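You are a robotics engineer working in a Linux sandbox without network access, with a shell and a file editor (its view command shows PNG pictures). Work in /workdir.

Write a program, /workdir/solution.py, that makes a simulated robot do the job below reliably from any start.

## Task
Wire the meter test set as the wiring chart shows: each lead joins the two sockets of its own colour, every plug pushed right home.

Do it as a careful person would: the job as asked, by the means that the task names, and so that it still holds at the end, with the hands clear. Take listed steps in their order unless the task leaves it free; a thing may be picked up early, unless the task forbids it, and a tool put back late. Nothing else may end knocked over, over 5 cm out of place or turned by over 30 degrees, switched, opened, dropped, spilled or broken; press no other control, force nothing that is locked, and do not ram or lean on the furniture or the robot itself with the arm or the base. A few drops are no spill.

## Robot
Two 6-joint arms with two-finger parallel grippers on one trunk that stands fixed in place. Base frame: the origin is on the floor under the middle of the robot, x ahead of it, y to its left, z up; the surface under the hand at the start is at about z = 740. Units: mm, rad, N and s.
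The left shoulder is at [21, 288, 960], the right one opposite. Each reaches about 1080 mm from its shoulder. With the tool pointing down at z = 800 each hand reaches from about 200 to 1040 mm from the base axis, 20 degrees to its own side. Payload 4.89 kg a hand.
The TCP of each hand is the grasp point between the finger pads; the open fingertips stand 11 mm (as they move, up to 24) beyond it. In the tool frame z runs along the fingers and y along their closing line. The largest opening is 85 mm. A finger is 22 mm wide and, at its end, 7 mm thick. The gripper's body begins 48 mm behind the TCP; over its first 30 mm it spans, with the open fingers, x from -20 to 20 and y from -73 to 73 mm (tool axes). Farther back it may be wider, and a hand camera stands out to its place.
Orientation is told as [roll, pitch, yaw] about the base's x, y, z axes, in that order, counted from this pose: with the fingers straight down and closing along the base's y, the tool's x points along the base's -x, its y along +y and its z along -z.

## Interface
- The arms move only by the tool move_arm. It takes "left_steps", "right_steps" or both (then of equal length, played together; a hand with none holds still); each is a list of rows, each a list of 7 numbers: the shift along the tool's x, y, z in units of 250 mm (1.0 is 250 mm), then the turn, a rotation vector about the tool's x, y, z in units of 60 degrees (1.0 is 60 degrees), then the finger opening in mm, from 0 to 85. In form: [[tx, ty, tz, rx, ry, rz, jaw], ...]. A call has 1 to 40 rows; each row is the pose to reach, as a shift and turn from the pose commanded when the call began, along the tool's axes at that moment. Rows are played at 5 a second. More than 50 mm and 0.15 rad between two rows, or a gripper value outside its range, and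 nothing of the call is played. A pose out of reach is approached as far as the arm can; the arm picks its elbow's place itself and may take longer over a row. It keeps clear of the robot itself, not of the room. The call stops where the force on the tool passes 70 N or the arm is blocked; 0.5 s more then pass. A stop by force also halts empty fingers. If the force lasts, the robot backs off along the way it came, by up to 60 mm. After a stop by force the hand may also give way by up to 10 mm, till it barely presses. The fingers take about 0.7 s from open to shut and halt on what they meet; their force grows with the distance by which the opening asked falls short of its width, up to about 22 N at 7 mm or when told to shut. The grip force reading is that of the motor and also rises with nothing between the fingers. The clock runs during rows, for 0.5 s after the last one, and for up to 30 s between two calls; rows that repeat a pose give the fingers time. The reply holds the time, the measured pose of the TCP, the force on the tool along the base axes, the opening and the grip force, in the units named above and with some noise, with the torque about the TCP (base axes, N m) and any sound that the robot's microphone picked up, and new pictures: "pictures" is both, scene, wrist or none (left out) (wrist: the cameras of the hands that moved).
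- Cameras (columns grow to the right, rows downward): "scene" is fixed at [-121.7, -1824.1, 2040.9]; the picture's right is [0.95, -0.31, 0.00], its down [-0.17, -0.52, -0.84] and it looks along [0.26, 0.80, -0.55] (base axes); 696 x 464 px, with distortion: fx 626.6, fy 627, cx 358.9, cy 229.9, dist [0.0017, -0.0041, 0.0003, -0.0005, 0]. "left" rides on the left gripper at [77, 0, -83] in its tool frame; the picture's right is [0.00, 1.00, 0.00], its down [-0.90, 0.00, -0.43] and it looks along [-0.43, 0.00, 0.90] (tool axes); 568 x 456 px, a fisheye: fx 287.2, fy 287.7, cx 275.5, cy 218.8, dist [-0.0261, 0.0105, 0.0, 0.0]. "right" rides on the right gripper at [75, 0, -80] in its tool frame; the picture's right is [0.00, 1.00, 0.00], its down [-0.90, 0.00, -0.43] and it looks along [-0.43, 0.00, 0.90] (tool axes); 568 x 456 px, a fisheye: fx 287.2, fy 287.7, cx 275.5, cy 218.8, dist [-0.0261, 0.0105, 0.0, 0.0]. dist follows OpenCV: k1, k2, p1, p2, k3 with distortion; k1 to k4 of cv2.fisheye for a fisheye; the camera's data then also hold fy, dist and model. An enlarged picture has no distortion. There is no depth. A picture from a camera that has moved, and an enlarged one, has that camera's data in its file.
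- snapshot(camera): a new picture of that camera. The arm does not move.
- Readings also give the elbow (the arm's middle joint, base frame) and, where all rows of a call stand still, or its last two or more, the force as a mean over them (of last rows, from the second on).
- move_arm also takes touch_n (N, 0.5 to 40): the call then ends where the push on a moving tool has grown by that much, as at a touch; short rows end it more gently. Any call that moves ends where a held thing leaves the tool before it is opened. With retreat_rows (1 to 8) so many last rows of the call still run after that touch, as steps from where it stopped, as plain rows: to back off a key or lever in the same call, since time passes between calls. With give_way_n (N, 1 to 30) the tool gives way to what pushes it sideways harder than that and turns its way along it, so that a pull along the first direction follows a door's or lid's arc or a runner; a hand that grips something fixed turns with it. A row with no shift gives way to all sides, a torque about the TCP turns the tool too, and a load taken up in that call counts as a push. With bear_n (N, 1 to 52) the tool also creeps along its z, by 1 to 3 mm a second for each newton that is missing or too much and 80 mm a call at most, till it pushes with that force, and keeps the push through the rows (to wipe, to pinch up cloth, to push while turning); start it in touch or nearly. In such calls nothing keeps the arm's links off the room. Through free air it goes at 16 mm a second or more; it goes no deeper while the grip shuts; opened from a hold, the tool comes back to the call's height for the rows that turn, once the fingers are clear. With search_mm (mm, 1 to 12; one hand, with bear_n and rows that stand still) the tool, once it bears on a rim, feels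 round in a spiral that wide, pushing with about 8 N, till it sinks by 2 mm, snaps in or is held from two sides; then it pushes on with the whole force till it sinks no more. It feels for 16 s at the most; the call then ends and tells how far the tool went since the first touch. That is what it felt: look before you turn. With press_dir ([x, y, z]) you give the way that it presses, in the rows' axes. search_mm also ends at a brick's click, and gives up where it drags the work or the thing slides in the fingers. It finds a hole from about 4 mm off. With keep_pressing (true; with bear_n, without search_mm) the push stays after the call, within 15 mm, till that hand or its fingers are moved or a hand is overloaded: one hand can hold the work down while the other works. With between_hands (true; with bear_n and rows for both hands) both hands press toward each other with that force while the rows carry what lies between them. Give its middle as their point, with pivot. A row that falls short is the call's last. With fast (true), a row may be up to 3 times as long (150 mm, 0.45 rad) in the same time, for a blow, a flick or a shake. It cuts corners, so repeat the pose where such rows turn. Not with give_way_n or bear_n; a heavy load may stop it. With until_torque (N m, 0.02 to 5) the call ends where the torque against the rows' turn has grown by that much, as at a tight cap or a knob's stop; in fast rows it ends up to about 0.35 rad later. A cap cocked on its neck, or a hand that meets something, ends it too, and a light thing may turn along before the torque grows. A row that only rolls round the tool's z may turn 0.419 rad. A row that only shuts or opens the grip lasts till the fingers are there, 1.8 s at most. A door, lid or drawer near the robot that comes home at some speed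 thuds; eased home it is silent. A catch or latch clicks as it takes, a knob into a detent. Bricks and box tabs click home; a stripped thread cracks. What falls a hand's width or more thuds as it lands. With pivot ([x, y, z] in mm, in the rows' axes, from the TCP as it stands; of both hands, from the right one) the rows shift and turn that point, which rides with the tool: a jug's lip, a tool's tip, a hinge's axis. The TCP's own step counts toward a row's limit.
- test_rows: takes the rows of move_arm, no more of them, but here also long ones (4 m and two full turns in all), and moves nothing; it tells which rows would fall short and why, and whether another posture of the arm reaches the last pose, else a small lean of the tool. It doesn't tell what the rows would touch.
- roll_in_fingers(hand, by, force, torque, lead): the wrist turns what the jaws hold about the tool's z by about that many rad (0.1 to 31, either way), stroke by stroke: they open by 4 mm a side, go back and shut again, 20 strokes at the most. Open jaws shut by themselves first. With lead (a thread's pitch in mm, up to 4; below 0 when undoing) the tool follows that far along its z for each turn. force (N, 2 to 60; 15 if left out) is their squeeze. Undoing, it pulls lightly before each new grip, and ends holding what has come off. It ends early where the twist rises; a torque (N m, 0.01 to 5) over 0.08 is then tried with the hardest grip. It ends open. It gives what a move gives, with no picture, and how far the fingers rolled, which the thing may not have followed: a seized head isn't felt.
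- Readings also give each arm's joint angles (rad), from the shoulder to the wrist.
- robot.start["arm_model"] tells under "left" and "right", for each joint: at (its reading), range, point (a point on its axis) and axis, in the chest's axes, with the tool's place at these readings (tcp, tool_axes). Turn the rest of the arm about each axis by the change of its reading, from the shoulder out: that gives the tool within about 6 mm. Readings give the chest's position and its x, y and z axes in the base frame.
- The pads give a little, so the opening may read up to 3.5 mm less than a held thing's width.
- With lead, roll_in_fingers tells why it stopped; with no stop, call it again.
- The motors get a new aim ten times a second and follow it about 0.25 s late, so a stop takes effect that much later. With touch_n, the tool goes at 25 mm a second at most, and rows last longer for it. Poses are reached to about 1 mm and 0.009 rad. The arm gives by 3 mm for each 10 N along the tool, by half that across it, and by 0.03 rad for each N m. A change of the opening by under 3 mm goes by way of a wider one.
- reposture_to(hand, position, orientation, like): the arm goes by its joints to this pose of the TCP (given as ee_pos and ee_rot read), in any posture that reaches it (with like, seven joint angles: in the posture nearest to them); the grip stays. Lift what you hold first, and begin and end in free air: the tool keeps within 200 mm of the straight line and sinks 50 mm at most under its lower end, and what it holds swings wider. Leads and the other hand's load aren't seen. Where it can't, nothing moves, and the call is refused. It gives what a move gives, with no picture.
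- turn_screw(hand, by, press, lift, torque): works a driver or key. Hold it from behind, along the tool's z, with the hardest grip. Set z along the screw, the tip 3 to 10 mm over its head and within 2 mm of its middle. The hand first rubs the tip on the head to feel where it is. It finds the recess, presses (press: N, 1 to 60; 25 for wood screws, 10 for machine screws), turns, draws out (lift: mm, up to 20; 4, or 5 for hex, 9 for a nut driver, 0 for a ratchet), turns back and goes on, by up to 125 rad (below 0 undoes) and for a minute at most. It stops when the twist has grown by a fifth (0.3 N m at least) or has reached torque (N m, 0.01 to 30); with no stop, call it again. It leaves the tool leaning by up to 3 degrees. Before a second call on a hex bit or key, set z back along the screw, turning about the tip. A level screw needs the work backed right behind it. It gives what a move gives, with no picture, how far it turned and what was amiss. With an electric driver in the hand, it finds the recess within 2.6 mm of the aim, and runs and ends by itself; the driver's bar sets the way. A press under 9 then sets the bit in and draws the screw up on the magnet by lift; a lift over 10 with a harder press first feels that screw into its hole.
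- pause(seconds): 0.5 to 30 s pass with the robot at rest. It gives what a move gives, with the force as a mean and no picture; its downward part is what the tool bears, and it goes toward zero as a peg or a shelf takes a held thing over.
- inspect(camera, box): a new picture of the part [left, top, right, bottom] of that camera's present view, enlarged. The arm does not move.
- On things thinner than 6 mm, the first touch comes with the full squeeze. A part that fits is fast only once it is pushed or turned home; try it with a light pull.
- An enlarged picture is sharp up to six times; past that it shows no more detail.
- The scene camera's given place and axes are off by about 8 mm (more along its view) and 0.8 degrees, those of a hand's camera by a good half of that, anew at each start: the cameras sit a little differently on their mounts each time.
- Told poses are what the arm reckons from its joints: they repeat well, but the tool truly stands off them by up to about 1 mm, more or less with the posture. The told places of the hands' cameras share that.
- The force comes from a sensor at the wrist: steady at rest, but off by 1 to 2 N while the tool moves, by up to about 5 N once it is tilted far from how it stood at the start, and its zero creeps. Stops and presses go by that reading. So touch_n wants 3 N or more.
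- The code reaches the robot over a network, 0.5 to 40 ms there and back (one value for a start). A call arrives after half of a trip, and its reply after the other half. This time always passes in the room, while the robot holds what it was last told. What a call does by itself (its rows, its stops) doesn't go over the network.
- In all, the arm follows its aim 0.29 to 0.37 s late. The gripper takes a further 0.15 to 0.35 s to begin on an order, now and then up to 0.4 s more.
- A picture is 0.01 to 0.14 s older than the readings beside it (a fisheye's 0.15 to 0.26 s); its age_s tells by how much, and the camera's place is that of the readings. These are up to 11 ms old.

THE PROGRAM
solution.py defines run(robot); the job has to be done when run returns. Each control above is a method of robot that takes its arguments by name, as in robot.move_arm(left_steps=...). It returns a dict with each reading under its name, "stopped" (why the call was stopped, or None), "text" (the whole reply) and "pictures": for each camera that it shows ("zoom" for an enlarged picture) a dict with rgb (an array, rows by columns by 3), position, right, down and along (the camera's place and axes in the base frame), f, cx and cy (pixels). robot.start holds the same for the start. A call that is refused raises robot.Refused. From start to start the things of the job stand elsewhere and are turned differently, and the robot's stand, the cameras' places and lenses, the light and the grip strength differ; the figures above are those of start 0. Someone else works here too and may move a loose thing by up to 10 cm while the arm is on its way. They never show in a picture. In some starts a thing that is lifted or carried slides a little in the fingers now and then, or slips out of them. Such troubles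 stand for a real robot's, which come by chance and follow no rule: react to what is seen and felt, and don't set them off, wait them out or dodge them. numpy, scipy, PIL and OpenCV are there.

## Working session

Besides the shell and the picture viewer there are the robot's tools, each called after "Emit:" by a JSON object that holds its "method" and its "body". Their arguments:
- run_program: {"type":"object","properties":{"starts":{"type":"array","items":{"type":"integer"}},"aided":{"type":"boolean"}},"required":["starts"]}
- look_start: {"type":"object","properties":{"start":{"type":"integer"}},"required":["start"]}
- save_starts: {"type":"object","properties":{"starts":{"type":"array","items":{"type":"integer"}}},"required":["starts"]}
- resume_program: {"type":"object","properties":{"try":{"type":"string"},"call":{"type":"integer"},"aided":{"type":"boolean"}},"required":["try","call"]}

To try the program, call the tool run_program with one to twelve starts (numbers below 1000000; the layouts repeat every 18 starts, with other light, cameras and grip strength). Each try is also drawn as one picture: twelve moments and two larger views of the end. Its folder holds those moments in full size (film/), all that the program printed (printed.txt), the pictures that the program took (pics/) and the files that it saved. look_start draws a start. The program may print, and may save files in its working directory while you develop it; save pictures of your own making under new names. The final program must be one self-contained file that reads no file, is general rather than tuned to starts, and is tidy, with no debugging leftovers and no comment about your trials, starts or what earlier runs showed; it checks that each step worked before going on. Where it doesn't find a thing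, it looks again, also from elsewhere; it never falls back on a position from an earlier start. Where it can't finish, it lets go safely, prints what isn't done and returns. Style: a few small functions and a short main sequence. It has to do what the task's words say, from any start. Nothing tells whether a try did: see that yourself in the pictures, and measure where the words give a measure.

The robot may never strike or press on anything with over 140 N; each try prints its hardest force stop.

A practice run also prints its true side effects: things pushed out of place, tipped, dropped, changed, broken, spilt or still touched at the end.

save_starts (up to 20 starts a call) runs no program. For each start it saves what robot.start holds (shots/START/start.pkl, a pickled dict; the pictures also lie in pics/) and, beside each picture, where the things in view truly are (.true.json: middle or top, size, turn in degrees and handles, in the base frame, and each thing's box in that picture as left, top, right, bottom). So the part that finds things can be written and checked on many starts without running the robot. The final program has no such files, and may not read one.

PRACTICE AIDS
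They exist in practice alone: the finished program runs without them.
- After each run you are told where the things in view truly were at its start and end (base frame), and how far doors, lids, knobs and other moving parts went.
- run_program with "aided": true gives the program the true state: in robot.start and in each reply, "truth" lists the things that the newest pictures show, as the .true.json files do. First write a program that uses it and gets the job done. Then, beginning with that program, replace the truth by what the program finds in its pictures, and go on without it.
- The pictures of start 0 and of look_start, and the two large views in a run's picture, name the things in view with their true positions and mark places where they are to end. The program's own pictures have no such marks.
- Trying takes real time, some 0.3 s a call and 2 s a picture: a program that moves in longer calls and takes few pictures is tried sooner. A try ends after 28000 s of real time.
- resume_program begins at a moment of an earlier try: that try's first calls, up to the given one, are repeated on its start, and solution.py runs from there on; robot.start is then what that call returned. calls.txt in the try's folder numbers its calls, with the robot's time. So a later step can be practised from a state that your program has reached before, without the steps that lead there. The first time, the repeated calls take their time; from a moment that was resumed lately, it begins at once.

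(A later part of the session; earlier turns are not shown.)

```bash
cd /workdir && sed -n 1,420p solution.py
```

```text
"""Wires the meter test set: each lead joins the two sockets of its own colour.

Lengths are in mm and angles in rad, in the base frame. A hand's pose is [x, y, z, yaw, lean, roll].
A panel is [x, y, z, yaw]: the middle of its row of sockets and the way into them.
A plug's own frame starts at the middle of its barrel and has x along the pin.
"""
from collections import namedtuple
from functools import cached_property
from itertools import product

import cv2
import numpy as np
from scipy.optimize import least_squares
from scipy.spatial.transform import Rotation

# The sockets of each instrument from left to right, as on the wiring chart.
CHART = {
    "source": ["brown", "black", "grey", "blue"],
    "meter": ["blue", "brown", "black", "grey", "red", "yellow", "green"],
    "load": ["green", "red", "yellow"],
}
# Leads that lie where the others will hang go first.
ORDER = ["blue", "brown", "black", "grey", "yellow", "green", "red"]
PRINT_RGB = {"brown": (135, 78, 42), "black": (32, 32, 32), "grey": (140, 140, 142),
             "blue": (42, 95, 180), "red": (195, 38, 38), "yellow": (220, 190, 40),
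             "green": (45, 145, 68), "panel": (180, 178, 170)}
BENCH_RGB = np.float32([0.44, 0.58, 0.68])
# Ranges of hue (degrees), saturation, and lightness as a share of the bench's.
SHADES = {"bench": ((185, 225), (0.27, 0.47), (0, 9)), "blue": ((205, 232), (0.47, 1), (0.3, 9)),
          "green": ((120, 175), (0.33, 1), (0, 9)), "yellow": ((42, 100), (0.25, 1), (0.4, 9)),
          "brown": ((10, 36), (0.25, 1), (0, 9)), "red": ((-35, 10), (0.25, 1), (0, 9)),
          "black": ((-40, 320), (0, 0.29), (0, 0.72)), "grey": ((-40, 320), (0, 0.24), (0.66, 9))}

BENCH_Z, SOCKET_Z, CARRY_Z, CLEAR_Z, HIGH_Z = 740.0, 783.0, 835.0, 890.0, 1220.0
SOCKET_PITCH, DISC_RADIUS = 34.0, 11.0
PLUG_RADIUS, BOOT_END, BARREL_END, PIN_TIP = 6.0, -26.0, 16.0, 32.0
# A lead held up by a level plug hangs CABLE_DROOP behind it.
CABLE_LENGTH, CABLE_DROOP = 380.0, 58.0
# A plug is pushed again if it seems to stand out by SNUG_GAP, and is not home if by HOME_GAP.
SNUG_GAP, HOME_GAP = 0.3, 0.8
FINGER_WIDTH, FINGER_REACH, PINCH_DEPTH, PINCH_BACK, LEAN = 22.0, 24.0, 21.5, 4.0, 0.15
WRIST_OFFSET, MIN_SPAN, HIGH_SPAN, MAX_SPAN, MAX_TWIST = 134.0, 230.0, 660.0, 890.0, 2.9

AHEAD, LEFT, UP = np.eye(3)
CUBE = np.array(list(product((-1.0, 1.0), repeat=3)))
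TOOL_DOWN = np.diag([-1.0, 1.0, -1.0])

Socket = namedtuple("Socket", "instrument colour")
Find = namedtuple("Find", "score place yaw")
Box = namedtuple("Box", "middle yaw half")
Held = namedtuple("Held", "tip lean")
SOCKETS = [Socket(name, colour) for name, colours in CHART.items() for colour in colours]


class NotDone(Exception):
    """The job can't go on."""


# ---- Geometry

def heading(yaw):
    return np.array([np.cos(yaw), np.sin(yaw), 0.0])


def leftward(yaw):
    return heading(yaw + np.pi / 2)


def level_axes(yaw):
    return np.array([heading(yaw), leftward(yaw), UP]).T


def tool_axes(yaw, lean, roll=0.0):
    """Fingers down, swung forward by lean and sideways by roll, the whole turned by yaw."""
    return Rotation.from_euler("yxz", [-lean, roll, yaw]).as_matrix() @ TOOL_DOWN


def posed(place, yaw=0.0, lean=0.0, roll=0.0, point=(0, 0, 0)):
    """The hand's pose that brings this point of the tool to the place."""
    return np.r_[place - tool_axes(yaw, lean, roll) @ point, yaw, lean, roll]


def shifted(pose, shift):
    return np.r_[pose[:3] + shift, pose[3:]]


def distance(a, b):
    return np.linalg.norm(a[..., :2] - b[..., :2], axis=-1)


def plane_grid(origin, first, second, half_first, half_second, step):
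    a = np.arange(-half_first, half_first + step / 2, step)
    b = np.arange(-half_second, half_second + step / 2, step)
    return origin + a[:, None, None] * first + b[None, :, None] * second


def socket_offsets(name):
    count = len(CHART[name])
    return ((count - 1) / 2 - np.arange(count)) * SOCKET_PITCH


def socket_places(name, panel):
    return panel[:3] + socket_offsets(name)[:, None] * leftward(panel[3])


def panel_corners(name, panel):
    return panel[:3] + (CUBE * [10, socket_offsets(name)[0] + 42, 25]) @ level_axes(panel[3]).T


class View:
    """A picture with its camera's pose, corrected by the mount's error (shift, turn)."""

    def __init__(self, picture, mount=np.zeros(6)):
        self.picture = picture
        told = np.array([picture[k] for k in ("right", "down", "along")], float).T
        self.position = np.array(picture["position"], float) + told @ mount[:3]
        self.axes = told @ Rotation.from_rotvec(mount[3:]).as_matrix()
        self.focal = np.array([picture["f"], picture.get("fy", picture["f"])])
        self.centre = np.array([picture["cx"], picture["cy"]])

    @cached_property
    def log_rgb(self):
        return np.log(self.picture["rgb"].astype(np.float32) + 20)

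    @cached_property
    def edges(self):
        """Thin edges, each as the cosine and sine of twice the direction across it."""
        down, right = np.gradient(cv2.GaussianBlur(self.log_rgb, (0, 0), 1.3), axis=(0, 1))
        thin = cv2.Canny(np.int16(right * 1e4), np.int16(down * 1e4), 60, 100, L2gradient=True) > 0
        doubled = ((right + 1j * down) ** 2).sum(2)
        doubled = thin * doubled / (np.abs(doubled) + 0.012 ** 2)
        return np.float32(np.dstack([doubled.real, doubled.imag]))

    def project(self, points):
        q = (np.asarray(points, float) - self.position) @ self.axes
        if self.picture.get("model") == "fisheye":
            off = np.maximum(np.hypot(q[..., 0], q[..., 1]), 1e-9)
            angle = np.arctan2(off, q[..., 2])
            scale = angle * np.polyval([*self.picture["dist"][3::-1], 1.0], angle ** 2) / off
        else:
            scale = 1 / np.maximum(q[..., 2], 1e-3)
        return q[..., :2] * scale[..., None] * self.focal + self.centre

    def sample(self, grid):
        """Log colours where this grid of points appears; NaN outside the picture."""
        pixels = np.float32(self.project(grid))
        return cv2.remap(self.log_rgb, pixels, None, cv2.INTER_LINEAR, borderValue=[np.nan] * 3)


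# ---- Fitting known outlines to the edges in a picture

def arc(x, y, radius, sweep, count):
    angles = np.linspace(-sweep, sweep, count)
    return np.c_[np.full(count, x), y + radius * np.sin(angles), radius * np.cos(angles)]


def plug_outline(pin=True):
    """Boot, barrel's ends and pin, as they show from above and behind."""
    flanks = [(-25.5, 2.6, -21, 3.2, 6), (-15.5, 6, -12.5, 6, 3)]
    flanks += [(24, 1.9, 30, 1.9, 7)] if pin else [(-9, 5.5, 5, 5.5, 7)]
    lines = [np.linspace([x0, side * r0, 0], [x1, side * r1, 0], count)
             for x0, r0, x1, r1, count in flanks for side in (-1, 1)]
    lines += [arc(-26, 0, 2.5, 1.2, 7), arc(-16, 0, 6, 2.3, 29), arc(16, 0, 6, 1.1, 19)]
    return lines + [arc(31.8, 0, 1.3, 1.0, 7)] * pin


def fit_outline(view, lines, origin, axes, spread):
    """The score, shift and (pitch, yaw) of the outline's best match, by a search that narrows down.

    The shift and turn are in the outline's own axes; spread tells how far off each may be.
    """
    starts, ends = (np.concatenate([line[part] for line in lines]) for part in (slice(-1), slice(1, None)))
    strokes = (view.project(origin + ends @ axes.T) - view.project(origin + starts @ axes.T)) @ [1, 1j]
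    wanted = -(strokes / np.abs(strokes)) ** 2
    pixels_per_mm = view.focal[0] / ((origin - view.position) @ view.axes[:, 2])
    random = np.random.default_rng(0)
    guesses = random.normal(0, spread, (8000, 5))
    for blur in np.geomspace(0.35, 0.12, 9):
        sigma = max(blur * pixels_per_mm, 1.0)
        turns = Rotation.from_euler("yz", guesses[:, 3:]).as_matrix().transpose(0, 2, 1)
        points = origin + ((starts + ends) / 2 @ turns + guesses[:, None, :3]) @ axes.T
        edges = cv2.GaussianBlur(view.edges, (0, 0), sigma) * sigma * 2.5
        seen = cv2.remap(edges, np.float32(view.project(points)), None, cv2.INTER_LINEAR)
        scores = np.clip(seen[..., 0] * wanted.real + seen[..., 1] * wanted.imag, 0, 1).mean(1)
        best = guesses[np.argsort(scores)[-40:]]
        a, b, c = best[random.integers(40, size=(3, 1000))]
        jitter = random.normal(0, spread, (1000, 5)) * blur / 8
        guesses = np.r_[best, a + (b - c) * random.random((1000, 1)) + jitter]
    return scores.max(), best[-10:, :3].mean(0), best[-10:, 3:].mean(0)


# ---- Seeing the panels

def match_panel(view, name, around, half_x, half_y):
    """How well the best place near `around` shows this instrument's row of colours, and that panel."""
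    along = socket_offsets(name)
    gaps = np.r_[along + SOCKET_PITCH / 2, along[-1] - SOCKET_PITCH / 2]
    offsets = np.r_[along - 4, along + 4, gaps]
    wanted = np.log(np.array([PRINT_RGB[c] for c in CHART[name] * 2 + ["panel"] * len(gaps)]) + 20.0)
    wanted = (wanted - wanted.mean(0)).astype(np.float32)
    step, best = 2.0, (-1.0, None)
    shifts = np.round((offsets - offsets.min()) / step).astype(int)
    for yaw in np.radians(np.arange(-30, 31, 2)):
        grid = plane_grid(around, heading(yaw), leftward(yaw), half_x, half_y + offsets.max(), step)
        image = cv2.GaussianBlur(view.sample(grid), (5, 5), 0)
        width = image.shape[1] - shifts.max()
        seen = np.stack([image[:, s:s + width] for s in shifts])
        seen -= seen.mean(0)
        score = np.einsum("kijc,kc->ij", seen, wanted) / np.linalg.norm(wanted)
        score = np.nan_to_num(score / np.sqrt(np.einsum("kijc,kijc->ij", seen, seen) + 0.3))
        i, j = np.unravel_index(score.argmax(), score.shape)
        if score[i, j] > best[0]:
            best = (score[i, j], np.r_[grid[i, j] - offsets.min() * leftward(yaw), yaw])
    return best


def sight_sockets(view, name, panel):
    """Pixel places of the sockets that this view shows clearly, by their number in the row."""
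    likeness, panel = match_panel(view, name, panel[:3], 30, 20)
    axes, pixels = level_axes(panel[3]), {}
    for k, place in enumerate(socket_places(name, panel)):
        score, shift, _ = fit_outline(view, [arc(0, 0, DISC_RADIUS, np.pi, 41)], place, axes, [0, 4, 5, 0, 0])
        if likeness > 0.78 and score > 0.4:
            pixels[k] = view.project(place + axes @ shift)
    return pixels


def adjust(sightings, mount, panels):
    """The camera's mount error and the panels that best explain the (picture, name, pixels) sightings."""
    def misfit(x):
        out = [x[:3] / 20, x[3:6] * 5, (x[6:] - start[6:]) / 200]
        for picture, name, pixels in sightings:
            view, panel = View(picture, x[:6]), x[6:].reshape(-1, 4)[list(panels).index(name)]
            places = socket_places(name, panel)[list(pixels)]
            size = np.linalg.norm(places - view.position, axis=1, keepdims=True) / picture["f"]
            out.append(((view.project(places) - list(pixels.values())) * size).ravel())
        return np.concatenate(out)

    start = np.concatenate([mount, *panels.values()])
    fit = least_squares(misfit, start, loss="soft_l1", f_scale=0.3, x_scale="jac")
    return fit.x[:6], dict(zip(panels, fit.x[6:].reshape(-1, 4))), np.median(np.abs(fit.fun[len(start):]))


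def measure_panel(view, socket, panel):
    """The panel as the discs round this socket show it; None if they are not where expected."""
    offsets = socket_offsets(socket.instrument)
    own = offsets[CHART[socket.instrument].index(socket.colour)]
    discs = [arc(0, y, DISC_RADIUS, np.pi, 25) for y in offsets - own if abs(y) < 2.5 * SOCKET_PITCH]
    place, axes = panel[:3] + own * leftward(panel[3]), level_axes(panel[3])
    score, shift, (_, turn) = fit_outline(view, discs, place, axes, [3, 2.5, 0, 0, 0.025])
    yaw = panel[3] + turn
    return np.r_[place + axes @ shift - own * leftward(yaw), yaw] if score > 0.4 else None


def seat_gap(view, place, yaw):
    """How far the plug in this socket stands out from home; None if no plug shows there."""
    middle, way = place - heading(yaw) * (BARREL_END + 3), heading(yaw)
    side = np.cross(view.position - middle, way)
    side /= np.linalg.norm(side)
    axes = np.array([way, side, np.cross(way, side)]).T
    score, shift, _ = fit_outline(view, plug_outline(pin=False), middle, axes, [5, 0.4, 0, 0, 0.02])
    return 3 - shift[0] if score > 0.39 else None


# ---- Seeing the leads on the bench

# Zones (shade, weight, back, front, inner, outer) to either side of a plug's or a cable's axis.
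PLUG_ZONES = [("own", 0.55, -15, 15, 2.5, 5.2), ("own", 0.15, -15, 15, 0, 2.5), ("own", 0.2, -35, -17, 0, 1.8),
              ("own", -0.4, -15, 15, 7, 10), ("own", -0.15, -30, -19, 5, 9), ("own", -0.25, 19, 28, 3, 7),
              ("own", -0.25, 24, 44, 0, 2.2), ("bench", 0.1, -15, 15, 7.5, 11), ("bench", -0.4, -15, 15, 0, 5),
              ("bench", -0.15, 20, 30, 0, 1.2)]
CABLE_ZONES = [("own", 1.0, -12, 12, 0, 1.3), ("clutter", -2.0, -13, 13, 3.5, 15)]


def zone_kernel(zones, yaw, step):
    x, y = np.mgrid[-45:45 + step / 2:step, -45:45 + step / 2:step]
    along, across = x * np.cos(yaw) + y * np.sin(yaw), np.abs(y * np.cos(yaw) - x * np.sin(yaw))
    kernel = np.zeros(x.shape, np.float32)
    for _, weight, back, front, inner, outer in zones:
        depth = np.minimum.reduce([along - back, front - along, across - (inner or -step), outer - across])
        inside = np.clip(depth / step + 0.5, 0, 1)
        kernel += weight * inside / inside.sum()
    return kernel


class BenchMap:
    """A level grid at the height of a lying plug, with a mask for each shade that the view shows on it."""

    def __init__(self, view, grid, hidden):
        self.grid, self.step = grid, grid[1, 0, 0] - grid[0, 0, 0]
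        log_rgb = view.sample(grid)
        seen = ~np.isnan(log_rgb[..., 0]) & ~hidden
        rgb, blueness = np.exp(np.nan_to_num(log_rgb, nan=3.0)) - 19.5, log_rgb[..., 2] - log_rgb[..., 0]
        if seen.any():
            typical = np.percentile(blueness[seen], 70, method="nearest")
            rgb *= BENCH_RGB / np.median(rgb[seen & (np.abs(blueness - typical) < 0.06)], axis=0)
        hue, saturation, light = cv2.split(cv2.cvtColor(rgb, cv2.COLOR_RGB2HSV))
        hue[hue > 320] -= 360

        def within(ranges):
            tests = [(low <= v) & (v <= high) for v, (low, high) in zip((hue, saturation, light), ranges)]
            return np.float32(seen & np.all(tests, axis=0))

        bench = within(SHADES["bench"])
        light = light * self.mean(bench, 50) / (self.mean(bench * light, 50) + 1e-3)
        top = np.zeros_like(bench)
        if (bare := cv2.findNonZero(np.uint8(self.mean(bench, 9) > 0.99))) is not None:
            cv2.fillConvexPoly(top, cv2.convexHull(bare), 1)
        self.masks = {shade: within(ranges) * top for shade, ranges in SHADES.items()}
        self.masks["clutter"] = 1 - self.masks["bench"]

    def mean(self, image, width):
        return cv2.blur(image, (int(width / self.step) | 1,) * 2)

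    def match(self, zones, colour, yaws, least):
        """The places and directions that show these zones, the best first."""
        scores = np.zeros((len(yaws), *self.grid.shape[:2]), np.float32)
        for (k, yaw), shade in product(enumerate(yaws), {zone[0] for zone in zones}):
            kernel = zone_kernel([zone for zone in zones if zone[0] == shade], yaw, self.step)
            mask = self.masks[colour if shade == "own" else shade]
            scores[k] += cv2.filter2D(mask, -1, kernel, borderType=cv2.BORDER_CONSTANT)
        best, finds = scores.max(0), []
        while best.max() > least:
            i, j = np.unravel_index(best.argmax(), best.shape)
            finds.append(Find(float(best[i, j]), self.grid[i, j], yaws[scores[:, i, j].argmax()]))
            offsets = np.abs((self.grid - self.grid[i, j]) @ level_axes(finds[-1].yaw))
            best[(offsets[..., 0] < 30) & (offsets[..., 1] < 10)] = 0
        return finds

    def room(self, place, yaw):
        """How far the bench is bare to the left and right of a plug's axis, over a finger's width."""
        across = np.arange(PLUG_RADIUS + 3 * self.step, 20, 0.5)
        along = place + np.arange(-11.0, 12.5, 0.5)[:, None, None] * heading(yaw)
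        widths = []
        for side in (1, -1):
            cells = (along + side * across[:, None] * leftward(yaw) - self.grid[0, 0]) / self.step
            bare = cv2.remap(self.masks["bench"], np.float32(cells[..., 1::-1]), None, cv2.INTER_LINEAR)
            widths.append(across[np.argmax(np.r_[bare.mean(0)[:-1] < 0.9, True])])
        return np.array(widths)

    def pin_crossed(self, plug):
        """Whether a cable runs across the plug's pin, where it might be trapped against the panel."""
        rooms = [self.room(plug.place + heading(plug.yaw) * ahead, plug.yaw) for ahead in (BARREL_END, PIN_TIP - 4)]
        return np.min(rooms, axis=0).max() < 10


def tail_misfit(plug, spot):
    """How badly a spot of cable fits the evenly bent stretch just behind this plug."""
    x, y, _ = plug.place + heading(plug.yaw) * BOOT_END - spot.place
    bend = np.arctan2(y, x) - plug.yaw
    return abs(np.hypot(x, y) - 30) + 100 * (1 - np.cos(bend)) + 150 * abs(np.sin(plug.yaw + 2 * bend - spot.yaw))


def hidden_cells(view, hand, grid, boxes):
    """Where the fingers or the boxes stand between the camera and the grid."""
    sight = (grid - view.position) @ hand.axes
    edge = np.array([14.0, 0.0, FINGER_REACH]) - (view.position - hand.position) @ hand.axes
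    hidden = np.uint8(sight[..., 0] * edge[2] < sight[..., 2] * edge[0])
    for box in boxes:
        rays = box.middle + (CUBE * (box.half + 2)) @ level_axes(box.yaw).T - view.position
        shadow = view.position + rays * (grid[0, 0, 2] - view.position[2]) / rays[:, 2:]
        cells = (shadow - grid[0, 0])[:, 1::-1] / (grid[1, 0, 0] - grid[0, 0, 0])
        cv2.fillConvexPoly(hidden, cv2.convexHull(np.int32(cells)), 1)
    return hidden > 0


# ---- The hands

def hand_shape(opening):
    """Points on the gripper and its camera, in the tool frame."""
    depths = np.arange(-110, FINGER_REACH + 1, 2.0)
    wide = np.interp(depths, [-110, -65, -45, -27, -13, 0, 24], [45, 66, 56, 35, 20, 13, 7])
    wide += np.interp(depths, [-65, -27], [0, opening / 2])
    thick = np.interp(depths, [-90, -75, -20, -12], [38, 20, 20, 11])
    rim = np.array([(x, y) for x in np.linspace(-1, 1, 5) for y in np.linspace(-1, 1, 9)])
    gripper = [np.c_[rim * [x, y], np.full(len(rim), z)] for x, y, z in zip(thick, wide, depths)]
    camera = np.array(list(product(range(45, 106, 10), range(-25, 26, 10), range(-115, -54, 10))))
    return np.concatenate([*gripper, camera])


def clearance(pose, opening, boxes):
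    """About how far the hand stays from the nearest of the boxes; below zero where it cuts into one."""
    points = pose[:3] + hand_shape(opening) @ tool_axes(*pose[3:]).T
    return min((np.abs((points - box.middle) @ level_axes(box.yaw)) - box.half).max(1).min() for box in boxes)


class Hand:
    """One arm with its gripper and camera, and the panels as that camera places them."""

    def __init__(self, robot, name):
        self.robot, self.name, self.reading = robot, name, robot.start
        self.side = 1 if name == "left" else -1
        self.base = np.add(robot.start["chest position"], robot.start["arm_model"][name]["point"][0])
        self.jaw, self.mount, self.panels = 20.0, np.zeros(6), {}
        self.aim, self.aim_axes = self.position, self.axes
        self.pinch = np.array([0.0, 0.0, PINCH_DEPTH])
        self.lens = dict(robot.start["pictures"][name])
        camera = View(self.lens)
        self.camera_position = (camera.position - self.position) @ self.axes
        self.camera_axes = self.axes.T @ camera.axes

    def read(self, what):
        return np.array(self.reading[f"{self.name}_{what}"], float)

    @property
    def position(self):
        return self.read("ee_pos")

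    @property
    def axes(self):
        return Rotation.from_euler("xyz", self.read("ee_rot")).as_matrix() @ TOOL_DOWN

    @property
    def holds_plug(self):
        return 9 < self.read("opening") < 17

    @property
    def pose(self):
        back, roll, yaw = Rotation.from_matrix(self.aim_axes @ TOOL_DOWN).as_euler("yxz")
        return self.unwound(np.r_[self.aim, yaw, -back, roll])
```

```bash
cd /workdir && sed -n 420,965p solution.py
```

```text
        return self.unwound(np.r_[self.aim, yaw, -back, roll])

    def span(self, place):
        return distance(place, self.base)

    def bearing(self, place):
        """The direction in which the arm's links lie when the hand is there."""
        x, y = place[:2] - self.base[:2]
        return np.arctan2(y, x) + self.side * np.arcsin(min(1.0, WRIST_OFFSET / self.span(place)))

    def twist(self, pose):
        """How far the last joint is turned from its middle."""
        return (pose[3] - self.bearing(pose) + np.pi) % (2 * np.pi) - np.pi

    def unwound(self, pose):
        return np.r_[pose[:3], self.bearing(pose) + self.twist(pose), pose[4:]]

    def reaches(self, pose):
        return MIN_SPAN < self.span(pose) < MAX_SPAN and abs(self.twist(pose)) < MAX_TWIST

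    def row(self, pose):
        turn = Rotation.from_matrix(self.aim_axes.T @ tool_axes(*pose[3:])).as_rotvec()
        return [*((pose[:3] - self.aim) @ self.aim_axes / 250).tolist(), *(turn * 3 / np.pi).tolist(), self.jaw]

    def play(self, rows, **options):
        self.reading = self.robot.move_arm(**{f"{self.name}_steps": rows}, **options)

    def follow(self, position, axes):
        """Keeps track of the commanded pose, from which the next rows count."""
        turn = Rotation.from_matrix(axes.T @ self.axes).as_rotvec()
        self.aim = position + 0.3 * (self.position - position)
        self.aim_axes = axes @ Rotation.from_rotvec(turn * (1 if np.linalg.norm(turn) > 0.03 else 0.3)).as_matrix()

    def move(self, *path, step=45.0, hold=0, **options):
        """Follows the poses and then holds still for some rows; tells whether the hand got there."""
        poses = [self.pose]
        for goal in map(self.unwound, path):
            change = goal - poses[-1]
            count = int(max(np.linalg.norm(change[:3]) / step, np.linalg.norm(change[3:]) / 0.13)) + 1
            poses += list(np.linspace(poses[-1], goal, count + 1)[1:])
        poses += poses[-1:] * hold
        for first in range(1, len(poses), 40):
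            part = poses[first:first + 40]
            self.play([self.row(pose) for pose in part], **options)
            arrived = not self.reading["stopped"] and np.linalg.norm(self.position - part[-1][:3]) < 8
            self.follow(part[-1][:3] if arrived else self.position, tool_axes(*part[-1][3:]))
            if not arrived:
                return False
        return True

    def travel(self, *path, hold=0):
        """Moves the empty hand, first drawing it back along its fingers and up over the instruments."""
        here = self.pose
        if here[2] < CLEAR_Z - 25:
            back = shifted(here, self.axes[:, 2] * -25)
            path = (back, np.r_[back[:2], CLEAR_Z - 15, back[3:]], *path)
        return self.move(*path, hold=hold)

    def park(self):
        self.travel(posed(self.base + [320, self.side * 80, 140]))

    def grip(self, opening):
        self.jaw = float(opening)
        self.play([[0.0] * 6 + [self.jaw]])
        self.follow(self.position, self.aim_axes)

    def lower(self, pose):
        """Sinks till the fingers touch down, and eases off; tells whether that was at about this pose."""
        if self.move(shifted(pose, UP * 14), step=5, touch_n=6):
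            self.move(shifted(pose, UP * -3), step=3, touch_n=3)
        self.move(shifted(self.pose, UP * 0.7))
        return self.position[2] < pose[2] + 4.5

    def push(self, way, force, **search):
        """Pushes the held plug that way with that force; tells whether it was heard to snap in."""
        self.play([[0.0] * 6 + [self.jaw]] * 5, bear_n=force, press_dir=(way @ self.aim_axes).tolist(), **search)
        self.follow(self.position, self.aim_axes)
        return "snap" in self.reading["text"]

    def facing(self, target, reach, yaw, lean):
        """The pose from which the camera has the target in the middle of its picture."""
        return posed(target, yaw, lean, point=self.camera_position + self.camera_axes[:, 2] * reach)

    def look(self, points=None):
        """The camera's whole picture, or an enlarged one that takes in these points."""
        if points is None:
            return View(self.robot.snapshot(camera=self.name)["pictures"][self.name], self.mount)
        right, down, along = (self.axes @ self.camera_axes).T
        lens = dict(self.lens, position=self.position + self.axes @ self.camera_position,
                    right=right, down=down, along=along)
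        pixels = View(lens, self.mount).project(points)
        size = np.array(lens["rgb"].shape[1::-1])
        low = np.clip(pixels.min(0), 0, size - 40)
        high = np.clip(pixels.max(0), low + 40, size)
        box = [int(v) for v in (*low, *high)]
        return View(self.robot.inspect(camera=self.name, box=box)["pictures"]["zoom"], self.mount)

    def see_plug(self):
        """Where the pin's tip is in the tool frame and the lean that levels the plug; None if none is well held."""
        if not self.holds_plug:
            return None
        to_tool = tool_axes(0, LEAN).T
        middle, axes = self.position + self.axes @ (self.pinch + to_tool[:, 0] * PINCH_BACK), self.axes @ to_tool
        view = self.look(middle + (CUBE * [41, 8, 4]) @ axes.T)
        score, shift, (pitch, yaw) = fit_outline(view, plug_outline(), middle, axes, [3.5, 0.8, 2.5, 0.09, 0.01])
        if score < 0.45 or abs(pitch) > 0.25 or abs(shift[0]) > 11:
            return None
        along = Rotation.from_euler("yz", [pitch, yaw]).apply(AHEAD)
        tip = self.pinch + to_tool @ (AHEAD * PINCH_BACK + shift + along * PIN_TIP)
        self.pinch[1] += shift[1]
        return Held(tip, LEAN + pitch)


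# ---- The job

class Job:
    """Both hands, of which one works while the other is parked, and what is known of the sockets."""

    def __init__(self, robot):
        self.hands = [Hand(robot, "left"), Hand(robot, "right")]
        self.hand = self.hands[1]
        self.gaps = {}
        self.bench = None
        self.last_y = None
        self.failures = 0
        self.random = np.random.default_rng(0)

    def use(self, hand):
        if hand is not self.hand:
            self.hand.park()
        self.hand = hand
        return hand

    def hands_for(self, *places):
        """The hands in the order in which they suit work at these places."""
        return sorted(self.hands, key=lambda hand: max(map(hand.span, places)) - 120 * (hand is self.hand))

    def locate(self, socket):
        """The socket's place and the yaw of the way into it."""
        panel = self.hand.panels[socket.instrument]
        return socket_places(socket.instrument, panel)[CHART[socket.instrument].index(socket.colour)], panel[3]

    def filled(self, colour):
        """The places of the sockets of this colour that have their plug."""
        return [self.locate(socket)[0] for socket in self.gaps if socket.colour == colour]

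    def front(self):
        return min(socket_places(name, panel)[:, 0].min() for name, panel in self.hand.panels.items())

    def instruments(self, but=None):
        return [Box(p[:3] + heading(p[3]) * 60 + UP * 8, p[3], np.array([60, socket_offsets(name)[0] + 22, 52]))
                for name, p in self.hand.panels.items() if name != but]

    def obstacles(self):
        return self.instruments() + [Box(place - heading(yaw) * 22, yaw, np.array([22, 7, 7]))
                                     for place, yaw in map(self.locate, self.gaps)]

    def is_home(self, socket):
        return self.gaps.get(socket, np.inf) < HOME_GAP

    # Finding the instruments

    def find_panels(self):
        """The panels' rough poses, looked for from several places if need be."""
        hand, found = self.use(self.hands[0]), {}
        for x, y in ((470, 100), (470, -60), (580, 220), (380, 100), (580, -20)):
            hand.travel(posed(np.array([x, y, 1000.0]), 0, 0.6), hold=1)
            view = hand.look()
            for name, offset in (("meter", 0), ("source", 235), ("load", -215)):
                if "meter" in found:
                    around = found["meter"][:3] + leftward(found["meter"][3]) * offset
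                    score, panel = match_panel(view, name, around, 150, 150)
                else:
                    score, panel = match_panel(view, name, np.array([x + 250, y - 60, SOCKET_Z]), 220, 240)
                if score > 0.78:
                    found.setdefault(name, panel)
            if len(found) == len(CHART):
                return found
        return None

    def calibrate(self, hand, panels):
        """Views the panels from several sides, to learn their poses and how the camera really sits."""
        near, middle, far = list(CHART)[::hand.side]
        sightings = []
        for name, reach, turn, lean in ((near, 200, -0.6, 0.55), (near, 260, 0, 0.05), (near, 200, 0.6, 0.55),
                                        (middle, 280, 0.4, 0.6), (middle, 230, 0, 0.1), (middle, 200, -0.5, 0.5),
                                        (far, 330, 0, 0.5)):
            self.use(hand).travel(hand.facing(panels[name][:3], reach, panels[name][3] + turn, lean), hold=2)
            view = hand.look(panel_corners(name, panels[name]))
            if pixels := sight_sockets(view, name, panels[name]):
                sightings.append((view.picture, name, pixels))
        if len(sightings) < 5:
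            return False
        hand.mount, hand.panels, misfit = adjust(sightings, hand.mount, panels)
        return misfit < 0.4

    def find_instruments(self):
        for _ in range(3):
            panels = self.find_panels()
            if panels and all(self.calibrate(hand, panels) for hand in self.hands):
                return
        raise NotDone("the instruments' panels can't be made out")

    def check_panel(self, socket):
        """Looks at the panel round the socket and takes over its pose; returns the view, or None if it has gone."""
        hand, (place, yaw) = self.hand, self.locate(socket)
        view = hand.look(place + (CUBE * [26, 80, 10] - AHEAD * 22) @ level_axes(yaw).T)
        panel = measure_panel(view, socket, hand.panels[socket.instrument])
        if panel is None:
            return None
        hand.panels[socket.instrument] = panel
        return view

    # Finding the plugs

    def map_bench(self, middle, half_x, half_y, step):
        grid = plane_grid(np.r_[middle[:2], BENCH_Z + PLUG_RADIUS], AHEAD, LEFT, half_x, half_y, step)
        view = self.hand.look(grid[[0, -1, len(grid) // 2, len(grid) // 2], [grid.shape[1] // 2] * 2 + [0, -1]])
        return BenchMap(view, grid, hidden_cells(view, self.hand, grid, self.obstacles()))

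    def survey(self, colour):
        """Looks over the bench, part by part, till a loose plug of this colour shows; the best first."""
        x, y = self.hand.panels["meter"][:2] - [170, 0]
        first = y if self.last_y is None else self.last_y
        others = [y + offset + 50 * np.sin(2 * self.failures) for offset in (0, 330, -350)]
        best = (-1, None, [])
        for part in [first] + sorted((y for y in others if abs(y - first) > 90), key=lambda y: abs(y - first)):
            middle = np.array([x, part, 1060.0])
            hand = self.use(self.hand if self.hand.span(middle) < 760 else self.hands_for(middle)[0])
            hand.travel(posed(middle + AHEAD * 30), hold=1)
            bench = self.map_bench(middle, 185, 210, 1.0)
            plugs = bench.match(PLUG_ZONES, colour, np.radians(np.arange(0, 360, 10)), 0.45)
            merit = plugs[0].score if plugs else min(0.4, bench.masks[colour].mean())
            if merit > best[0]:
                best = (merit, bench, plugs)
            if merit > 0.72 + 0.06 * self.failures:
                break
        _, self.bench, plugs = best
        self.last_y = self.bench.grid[0, :, 1].mean()
        return [plug for plug in plugs[:3] if plug.score > plugs[0].score - 0.2]

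    def look_closely(self, find, zones, colour):
        """Hovers over a find; returns the same thing more exactly (or None) and the map that shows it."""
        self.hand.travel(posed(np.r_[(find.place + heading(find.yaw) * 50)[:2], CLEAR_Z], find.yaw), hold=2)
        bench = self.map_bench(find.place, 62, 62, 0.5)
        finds = bench.match(zones, colour, find.yaw + np.radians(np.arange(-20, 21, 2.5)), 0.45)
        return max(finds, key=lambda f: f.score - distance(f.place, find.place) / 80, default=None), bench

    # Moving things on the bench

    def pinch_pose(self, hand, place, yaw):
        return posed(np.r_[place[:2], BENCH_Z + PLUG_RADIUS - 1], yaw, LEAN, point=hand.pinch)

    def can_pinch(self, hand, place, yaw):
        pose = self.pinch_pose(hand, place, yaw)
        return hand.reaches(pose) and clearance(pose, 20, self.obstacles()) > 3

    def pinch(self, place, yaw, opening):
        """Shuts the fingers on what lies there; tells whether they got down to the bench for it."""
        hand = self.hand
        pose, hand.jaw = self.pinch_pose(hand, place, yaw), float(opening)
        down = hand.move(np.r_[pose[:2], CLEAR_Z - 15, pose[3:]], shifted(pose, UP * 24)) and hand.lower(pose)
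        if down:
            hand.grip(0)
        return down

    def bare_spot(self, socket, *excesses):
        """A place before the socket that is clear of other leads, and where these maps of excess stay below zero."""
        bench, grid = self.bench, self.bench.grid
        excesses += (grid[..., 0] - (self.front() - 170), self.hand.span(grid) - (MAX_SPAN - 20))
        cost = distance(grid, self.locate(socket)[0] - AHEAD * 230) + 10 * np.maximum(excesses, 0).sum(0)
        others = bench.masks["clutter"] * (bench.mean(bench.masks[socket.colour], 5) < 0.1)
        cost += 2500 * bench.mean(bench.mean(others, 75), 45)
        return grid[np.unravel_index(cost.argmin(), cost.shape)]

    def drag_goal(self, socket, plug_place):
        """Where to take the pinched part of a lead, so that its plug follows but isn't pushed to the bench's edge."""
        grid, here = self.bench.grid, self.hand.position
        tail = distance(here, plug_place)
        tethers = [distance(grid, place) - (CABLE_LENGTH - 20 - max(tail, 60)) for place in self.filled(socket.colour)]
        nearest = here[0] - max(0, plug_place[0] - (self.front() - 230))
        return self.bare_spot(socket, tail + 80 - distance(grid, plug_place), 3 * (nearest - grid[..., 0]), *tethers)

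    def set_down(self, spot, height):
        """Takes what the hand holds toward the spot, as far as it follows freely, and lets go of it on the bench."""
        hand = self.hand
        here = hand.pose
        pose = self.pinch_pose(hand, spot, here[3])
        if not hand.reaches(pose):
            pose[3] -= np.sign(hand.twist(pose)) * 0.5
        level = max(here[2], pose[2] + height)
        hand.move(np.r_[here[:2], level, here[3:]], np.r_[pose[:2], level, pose[3:]],
                  step=5, touch_n=5 + self.failures / 2)
        below = self.pinch_pose(hand, hand.position + hand.axes @ hand.pinch, hand.pose[3])
        if clearance(below, 20, self.obstacles()) > 0:
            hand.move(shifted(below, UP * 5), step=5, touch_n=5)
        hand.grip(20)

    def drag_clear(self, socket, plug):
        """Pinches the lead's cable where it lies free, near the plug if that shows, and draws it into the open."""
        def rank(spot):
            away = sum(distance(spot.place, place) for place in self.filled(socket.colour))
            misfit = tail_misfit(plug, spot) if plug else -away
            return misfit - 80 * spot.score + 12 * self.failures * self.random.random()

        spots = self.bench.match(CABLE_ZONES, socket.colour, np.radians(np.arange(0, 180, 10)), 0.6)
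        spots.sort(key=rank)
        ways = [(hand, spot._replace(yaw=yaw)) for spot in spots for hand in self.hands_for(spot.place)
                for yaw in (spot.yaw, spot.yaw - np.pi) if self.can_pinch(hand, spot.place, yaw)]
        for hand, spot in ways[:1]:
            self.use(hand)
            found, _ = self.look_closely(spot, CABLE_ZONES, socket.colour)
            if found and self.can_pinch(hand, found.place, found.yaw) and self.pinch(found.place, found.yaw, 12):
                self.set_down(self.drag_goal(socket, (plug or found).place), 25)

    def pick(self, plug, bench, socket):
        """Takes the plug up by its barrel. One that is hemmed in, or was missed before, is drawn clear in between."""
        hand = self.hand
        places = [plug.place - heading(plug.yaw) * (PINCH_BACK + more) for more in (0, -4, 3)]
        place = max(places, key=lambda place: min(bench.room(place, plug.yaw).min(), 16))
        room = bench.room(place, plug.yaw)
        left, right = np.clip(room - 8, 7.5, 10.5)
        if self.failures % 2 == 0 and (self.failures or room.min() < 15 or bench.pin_crossed(plug)):
            self.drag_clear(socket, plug)
        elif self.pinch(place + leftward(plug.yaw) * (left - right) / 2, plug.yaw, left + right):
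            hand.move(np.r_[hand.pose[:2], CARRY_Z, hand.pose[3:]], step=20, hold=1)
            if held := hand.see_plug():
                return held
            self.give_back(self.drag_goal(socket, hand.position))
        return None

    def give_back(self, spot):
        """Empties the hand, laying whatever it holds on the bench near the spot."""
        if self.hand.read("opening") > 1.5:
            self.set_down(spot, 70)
        else:
            self.hand.grip(20)

    def lift_out(self, socket):
        """Lifts the held plug till its lead hangs free of the others, and brings the loose end over bare bench."""
        hand, here, grid = self.hand, self.hand.pose, self.bench.grid
        x, y, _ = here[:3] + (hand.base - here[:3]) * max(0, 1 - HIGH_SPAN / hand.span(here))
        top = np.r_[np.clip(x, self.front() - 230, self.front() - 110), y, HIGH_Z, here[3:]]
        spot = self.bare_spot(socket, hand.span(grid) - HIGH_SPAN, 80 - distance(grid, top))
        over = posed(np.r_[spot[:2] + [CABLE_DROOP, 0], HIGH_Z], 0, LEAN)
        self.last_y = spot[1]
        return hand.move(top, over, step=20, touch_n=8 + self.failures / 2) and hand.holds_plug

    # Plugging in

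    def plug_pose(self, socket, held, depth):
        """The pose that has the held pin this deep in the socket, rolled away from a neighbouring instrument."""
        (place, yaw), others = self.locate(socket), self.instruments(but=socket.instrument)
        roll = max((0, 0.15, -0.15, 0.3, -0.3, 0.45, -0.45), key=lambda roll: min(6, clearance(
            posed(place + heading(yaw) * (PIN_TIP - BARREL_END), yaw, held.lean, roll, held.tip), 20, others)))
        return posed(place + heading(yaw) * depth, yaw, held.lean, roll, held.tip)

    def square_hold(self, hand):
        return Held(hand.pinch + tool_axes(0, LEAN)[0] * (PINCH_BACK + PIN_TIP), LEAN)

    def carry(self, socket, held):
        """Brings the plug before its socket, a little too high, so that the camera sees the panel past the fingers."""
        hand, (place, yaw) = self.hand, self.locate(socket)
        here = hand.pose
        before = posed(place - heading(yaw) * 20 + UP * 72, yaw, LEAN + 0.1, point=held.tip)
        away = np.r_[min(here[0], self.front() - 70), here[1:]]
        return hand.move(away, shifted(before, -heading(yaw) * 55 - UP * 10), before,
                         step=20, hold=2, touch_n=11 + self.failures / 2)

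    def insert(self, socket, held):
        """Sets the pin into the socket, feeling for the hole, and pushes; tells whether it went in."""
        hand, way = self.hand, heading(self.locate(socket)[1])
        for search in (3, 5, 7):
            hand.move(self.plug_pose(socket, held, -12), step=5, hold=2, touch_n=12)
            if (held := hand.see_plug()) is None:
                return False
            mouth = self.plug_pose(socket, held, -1)
            # A later attempt comes down along the panel, so that any cable lying there ends up under the pin.
            near = shifted(mouth, UP * 13 - way if self.failures else way * -5)
            if not hand.move(near, mouth, step=5, touch_n=12):
                continue
            snapped = hand.push(way, 12, search_mm=search)
            if snapped or (hand.position - mouth[:3]) @ way > 6:
                self.seat(socket, 15)
                return True
        hand.move(self.plug_pose(socket, held, -12), step=5)
        return False

    def seat(self, socket, force):
        """Pushes the plug that is in the socket as far as it goes, lets go, and looks at it."""
        if self.hand.holds_plug:
            self.hand.push(heading(self.locate(socket)[1]), force)
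        self.hand.grip(20)
        self.inspect(socket)

    def view_socket(self, socket, turn):
        """A view of the socket from above; if its panel is no longer there, the instruments are sought anew."""
        for _ in range(2):
            place, yaw = self.locate(socket)
            over = posed(place - heading(yaw) * 25 + UP * 90, yaw + turn, LEAN)
            self.use(self.hand if self.hand.reaches(over) else self.hands_for(place)[0]).travel(over, hold=2)
            if view := self.check_panel(socket):
                return view
            self.find_instruments()
        raise NotDone(f"the {socket.instrument}'s panel can't be made out")

    def inspect(self, socket):
        """Notes how far the plug in the socket stands out, looking from more sides unless it is plainly home."""
        self.gaps.pop(socket, None)
        seen = []
        for turn in (0, 0.4, -0.4):
            gap = seat_gap(self.view_socket(socket, turn), *self.locate(socket))
            if gap is not None:
                seen.append(gap)
                self.gaps[socket] = np.median(seen)
                if self.gaps[socket] < SNUG_GAP:
                    return

    def take_hold(self, socket):
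        """Grips the plug that is in this socket, unless the fingers meet something on their way down to it."""
        hand = self.hand
        pose = self.plug_pose(socket, self.square_hold(hand), PIN_TIP - BARREL_END - self.gaps[socket])
        if hand.move(shifted(pose, tool_axes(*pose[3:])[:, 2] * -28)) and hand.move(pose, step=5, touch_n=6):
            hand.grip(0)

    def comb(self, socket):
        """Strokes the fingertips down the panel beside the plug, which frees a cable caught under its pin."""
        hand, way = self.hand, heading(self.locate(socket)[1])
        pose = self.plug_pose(socket, Held(np.array([-FINGER_WIDTH / 2, hand.pinch[1], FINGER_REACH]), 0.3), -1.5)
        up, hand.jaw = np.cross(way, tool_axes(*pose[3:])[:, 1]), 17.0
        if hand.move(shifted(pose, up * 35 - way * 10), step=10, touch_n=6):
            hand.move(shifted(pose, up * 20), shifted(pose, up * -16), step=4, touch_n=9)
            hand.move(shifted(hand.pose, way * -15), step=4, touch_n=6)
        hand.grip(20)
        self.inspect(socket)

    def press_home(self, socket):
        """Takes a fresh grip on a plug that stands out of its socket and pushes again, harder each time."""
        for force, slack in ((15, SNUG_GAP), (17, HOME_GAP), (20, HOME_GAP)):
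            if force > 15 and self.gaps.get(socket, 0) >= slack:
                self.comb(socket)
            if self.gaps.get(socket, 0) >= slack:
                self.take_hold(socket)
                self.seat(socket, force)

    def unplug(self, socket):
        """Pulls the plug out of this socket and lifts it; tells whether it came out."""
        self.take_hold(socket)
        hand, way = self.hand, heading(self.locate(socket)[1])
        if not (hand.holds_plug and hand.move(shifted(hand.pose, way * -30), step=3, touch_n=16)):
            self.seat(socket, 15)
            return False
        del self.gaps[socket]
        hand.move(np.r_[hand.pose[:2] - way[:2] * 30, CARRY_Z, hand.pose[3:5], 0], step=10, hold=1, touch_n=12)
        return True

    # One lead

    def choose(self, plugs, sockets):
        """Checks the plugs from close by, the freest first, with a hand that also reaches one of the sockets.

        Returns the first that can be pinched, the map that shows it and its socket. False finds leave the list.
        """
        def rank(plug):
            room = self.bench.room(plug.place - heading(plug.yaw) * PINCH_BACK, plug.yaw).min()
            return self.bench.pin_crossed(plug), -min(room, 15), -plug.place[0]

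        for plug in sorted(plugs, key=rank):
            ways = [(socket, hand) for socket in sockets for hand in self.hands_for(plug.place, self.locate(socket)[0])
                    if self.can_pinch(hand, plug.place, plug.yaw) and hand.reaches(posed(*self.locate(socket)))]
            for socket, hand in ways[:1]:
                self.use(hand)
                found, bench = self.look_closely(plug, PLUG_ZONES, socket.colour)
                if found is None:
                    plugs[:] = [other for other in plugs if other is not plug]
                elif self.can_pinch(hand, found.place, found.yaw):
                    return found, bench, socket
        return None

    def deliver(self, socket, held, spot):
        """Puts the held plug into the socket, or else down at the spot; tells whether it is home."""
        free = held and (self.filled(socket.colour) or self.failures > 6 or self.lift_out(socket))
        if not (free and self.carry(socket, held) and self.check_panel(socket) and self.insert(socket, held)):
            self.give_back(spot)
            self.inspect(socket)
        self.press_home(socket)
        return self.is_home(socket)

    def plug_in(self, sockets):
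        """One attempt at getting a loose plug into one of these sockets; tells whether it worked."""
        plugs = self.survey(sockets[0].colour)
        if (choice := self.choose(plugs, sockets)) is None:
            self.drag_clear(sockets[0], plugs[0] if plugs else None)
            return False
        plug, bench, socket = choice
        held = self.pick(plug, bench, socket)
        return bool(held) and self.deliver(socket, held, plug.place)

    def replug(self, socket):
        """Takes the plug out and puts it in anew, which frees a trapped cable or the lead's other end."""
        self.inspect(socket)
        if socket not in self.gaps or not self.unplug(socket):
            return False
        return self.deliver(socket, self.hand.see_plug(), self.locate(socket)[0] - AHEAD * 220)

    def wire(self, colour):
        """Fills the two sockets of this colour, the meter's first."""
        own = sorted((socket for socket in SOCKETS if socket.colour == colour), key=lambda s: s.instrument != "meter")
        self.failures = 0
        for _ in range(14):
            if all(map(self.is_home, own)):
                return
            empty = [socket for socket in own if socket not in self.gaps]
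            worst = max(own, key=lambda socket: self.gaps.get(socket, -np.inf))
            again = worst in self.gaps and (self.failures % 5 == 4 or not self.is_home(worst))
            worked = self.replug(worst) if again else self.plug_in(empty)
            self.failures = 0 if worked else self.failures + 1

    def check_all(self, slack):
        """Looks at every socket and pushes plugs home that stand out by this much; tells whether all was sound."""
        sound = True
        for socket in SOCKETS:
            self.inspect(socket)
            if self.gaps.get(socket, np.inf) >= slack:
                sound = False
                self.press_home(socket)
        return sound


def run(robot):
    job = Job(robot)
    try:
        job.find_instruments()
        for slack in (SNUG_GAP, HOME_GAP, HOME_GAP):
            for colour in ORDER:
                job.wire(colour)
            if job.check_all(slack):
                break
    except (NotDone, robot.Refused) as reason:
        print("Stopped:", reason)
        if job.hand.jaw == 0:
            job.give_back(job.hand.position)
    job.hand.park()
    for socket in SOCKETS:
        if not job.is_home(socket):
            print(f"Not done: the {socket.colour} plug is not home in the {socket.instrument}.")
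```

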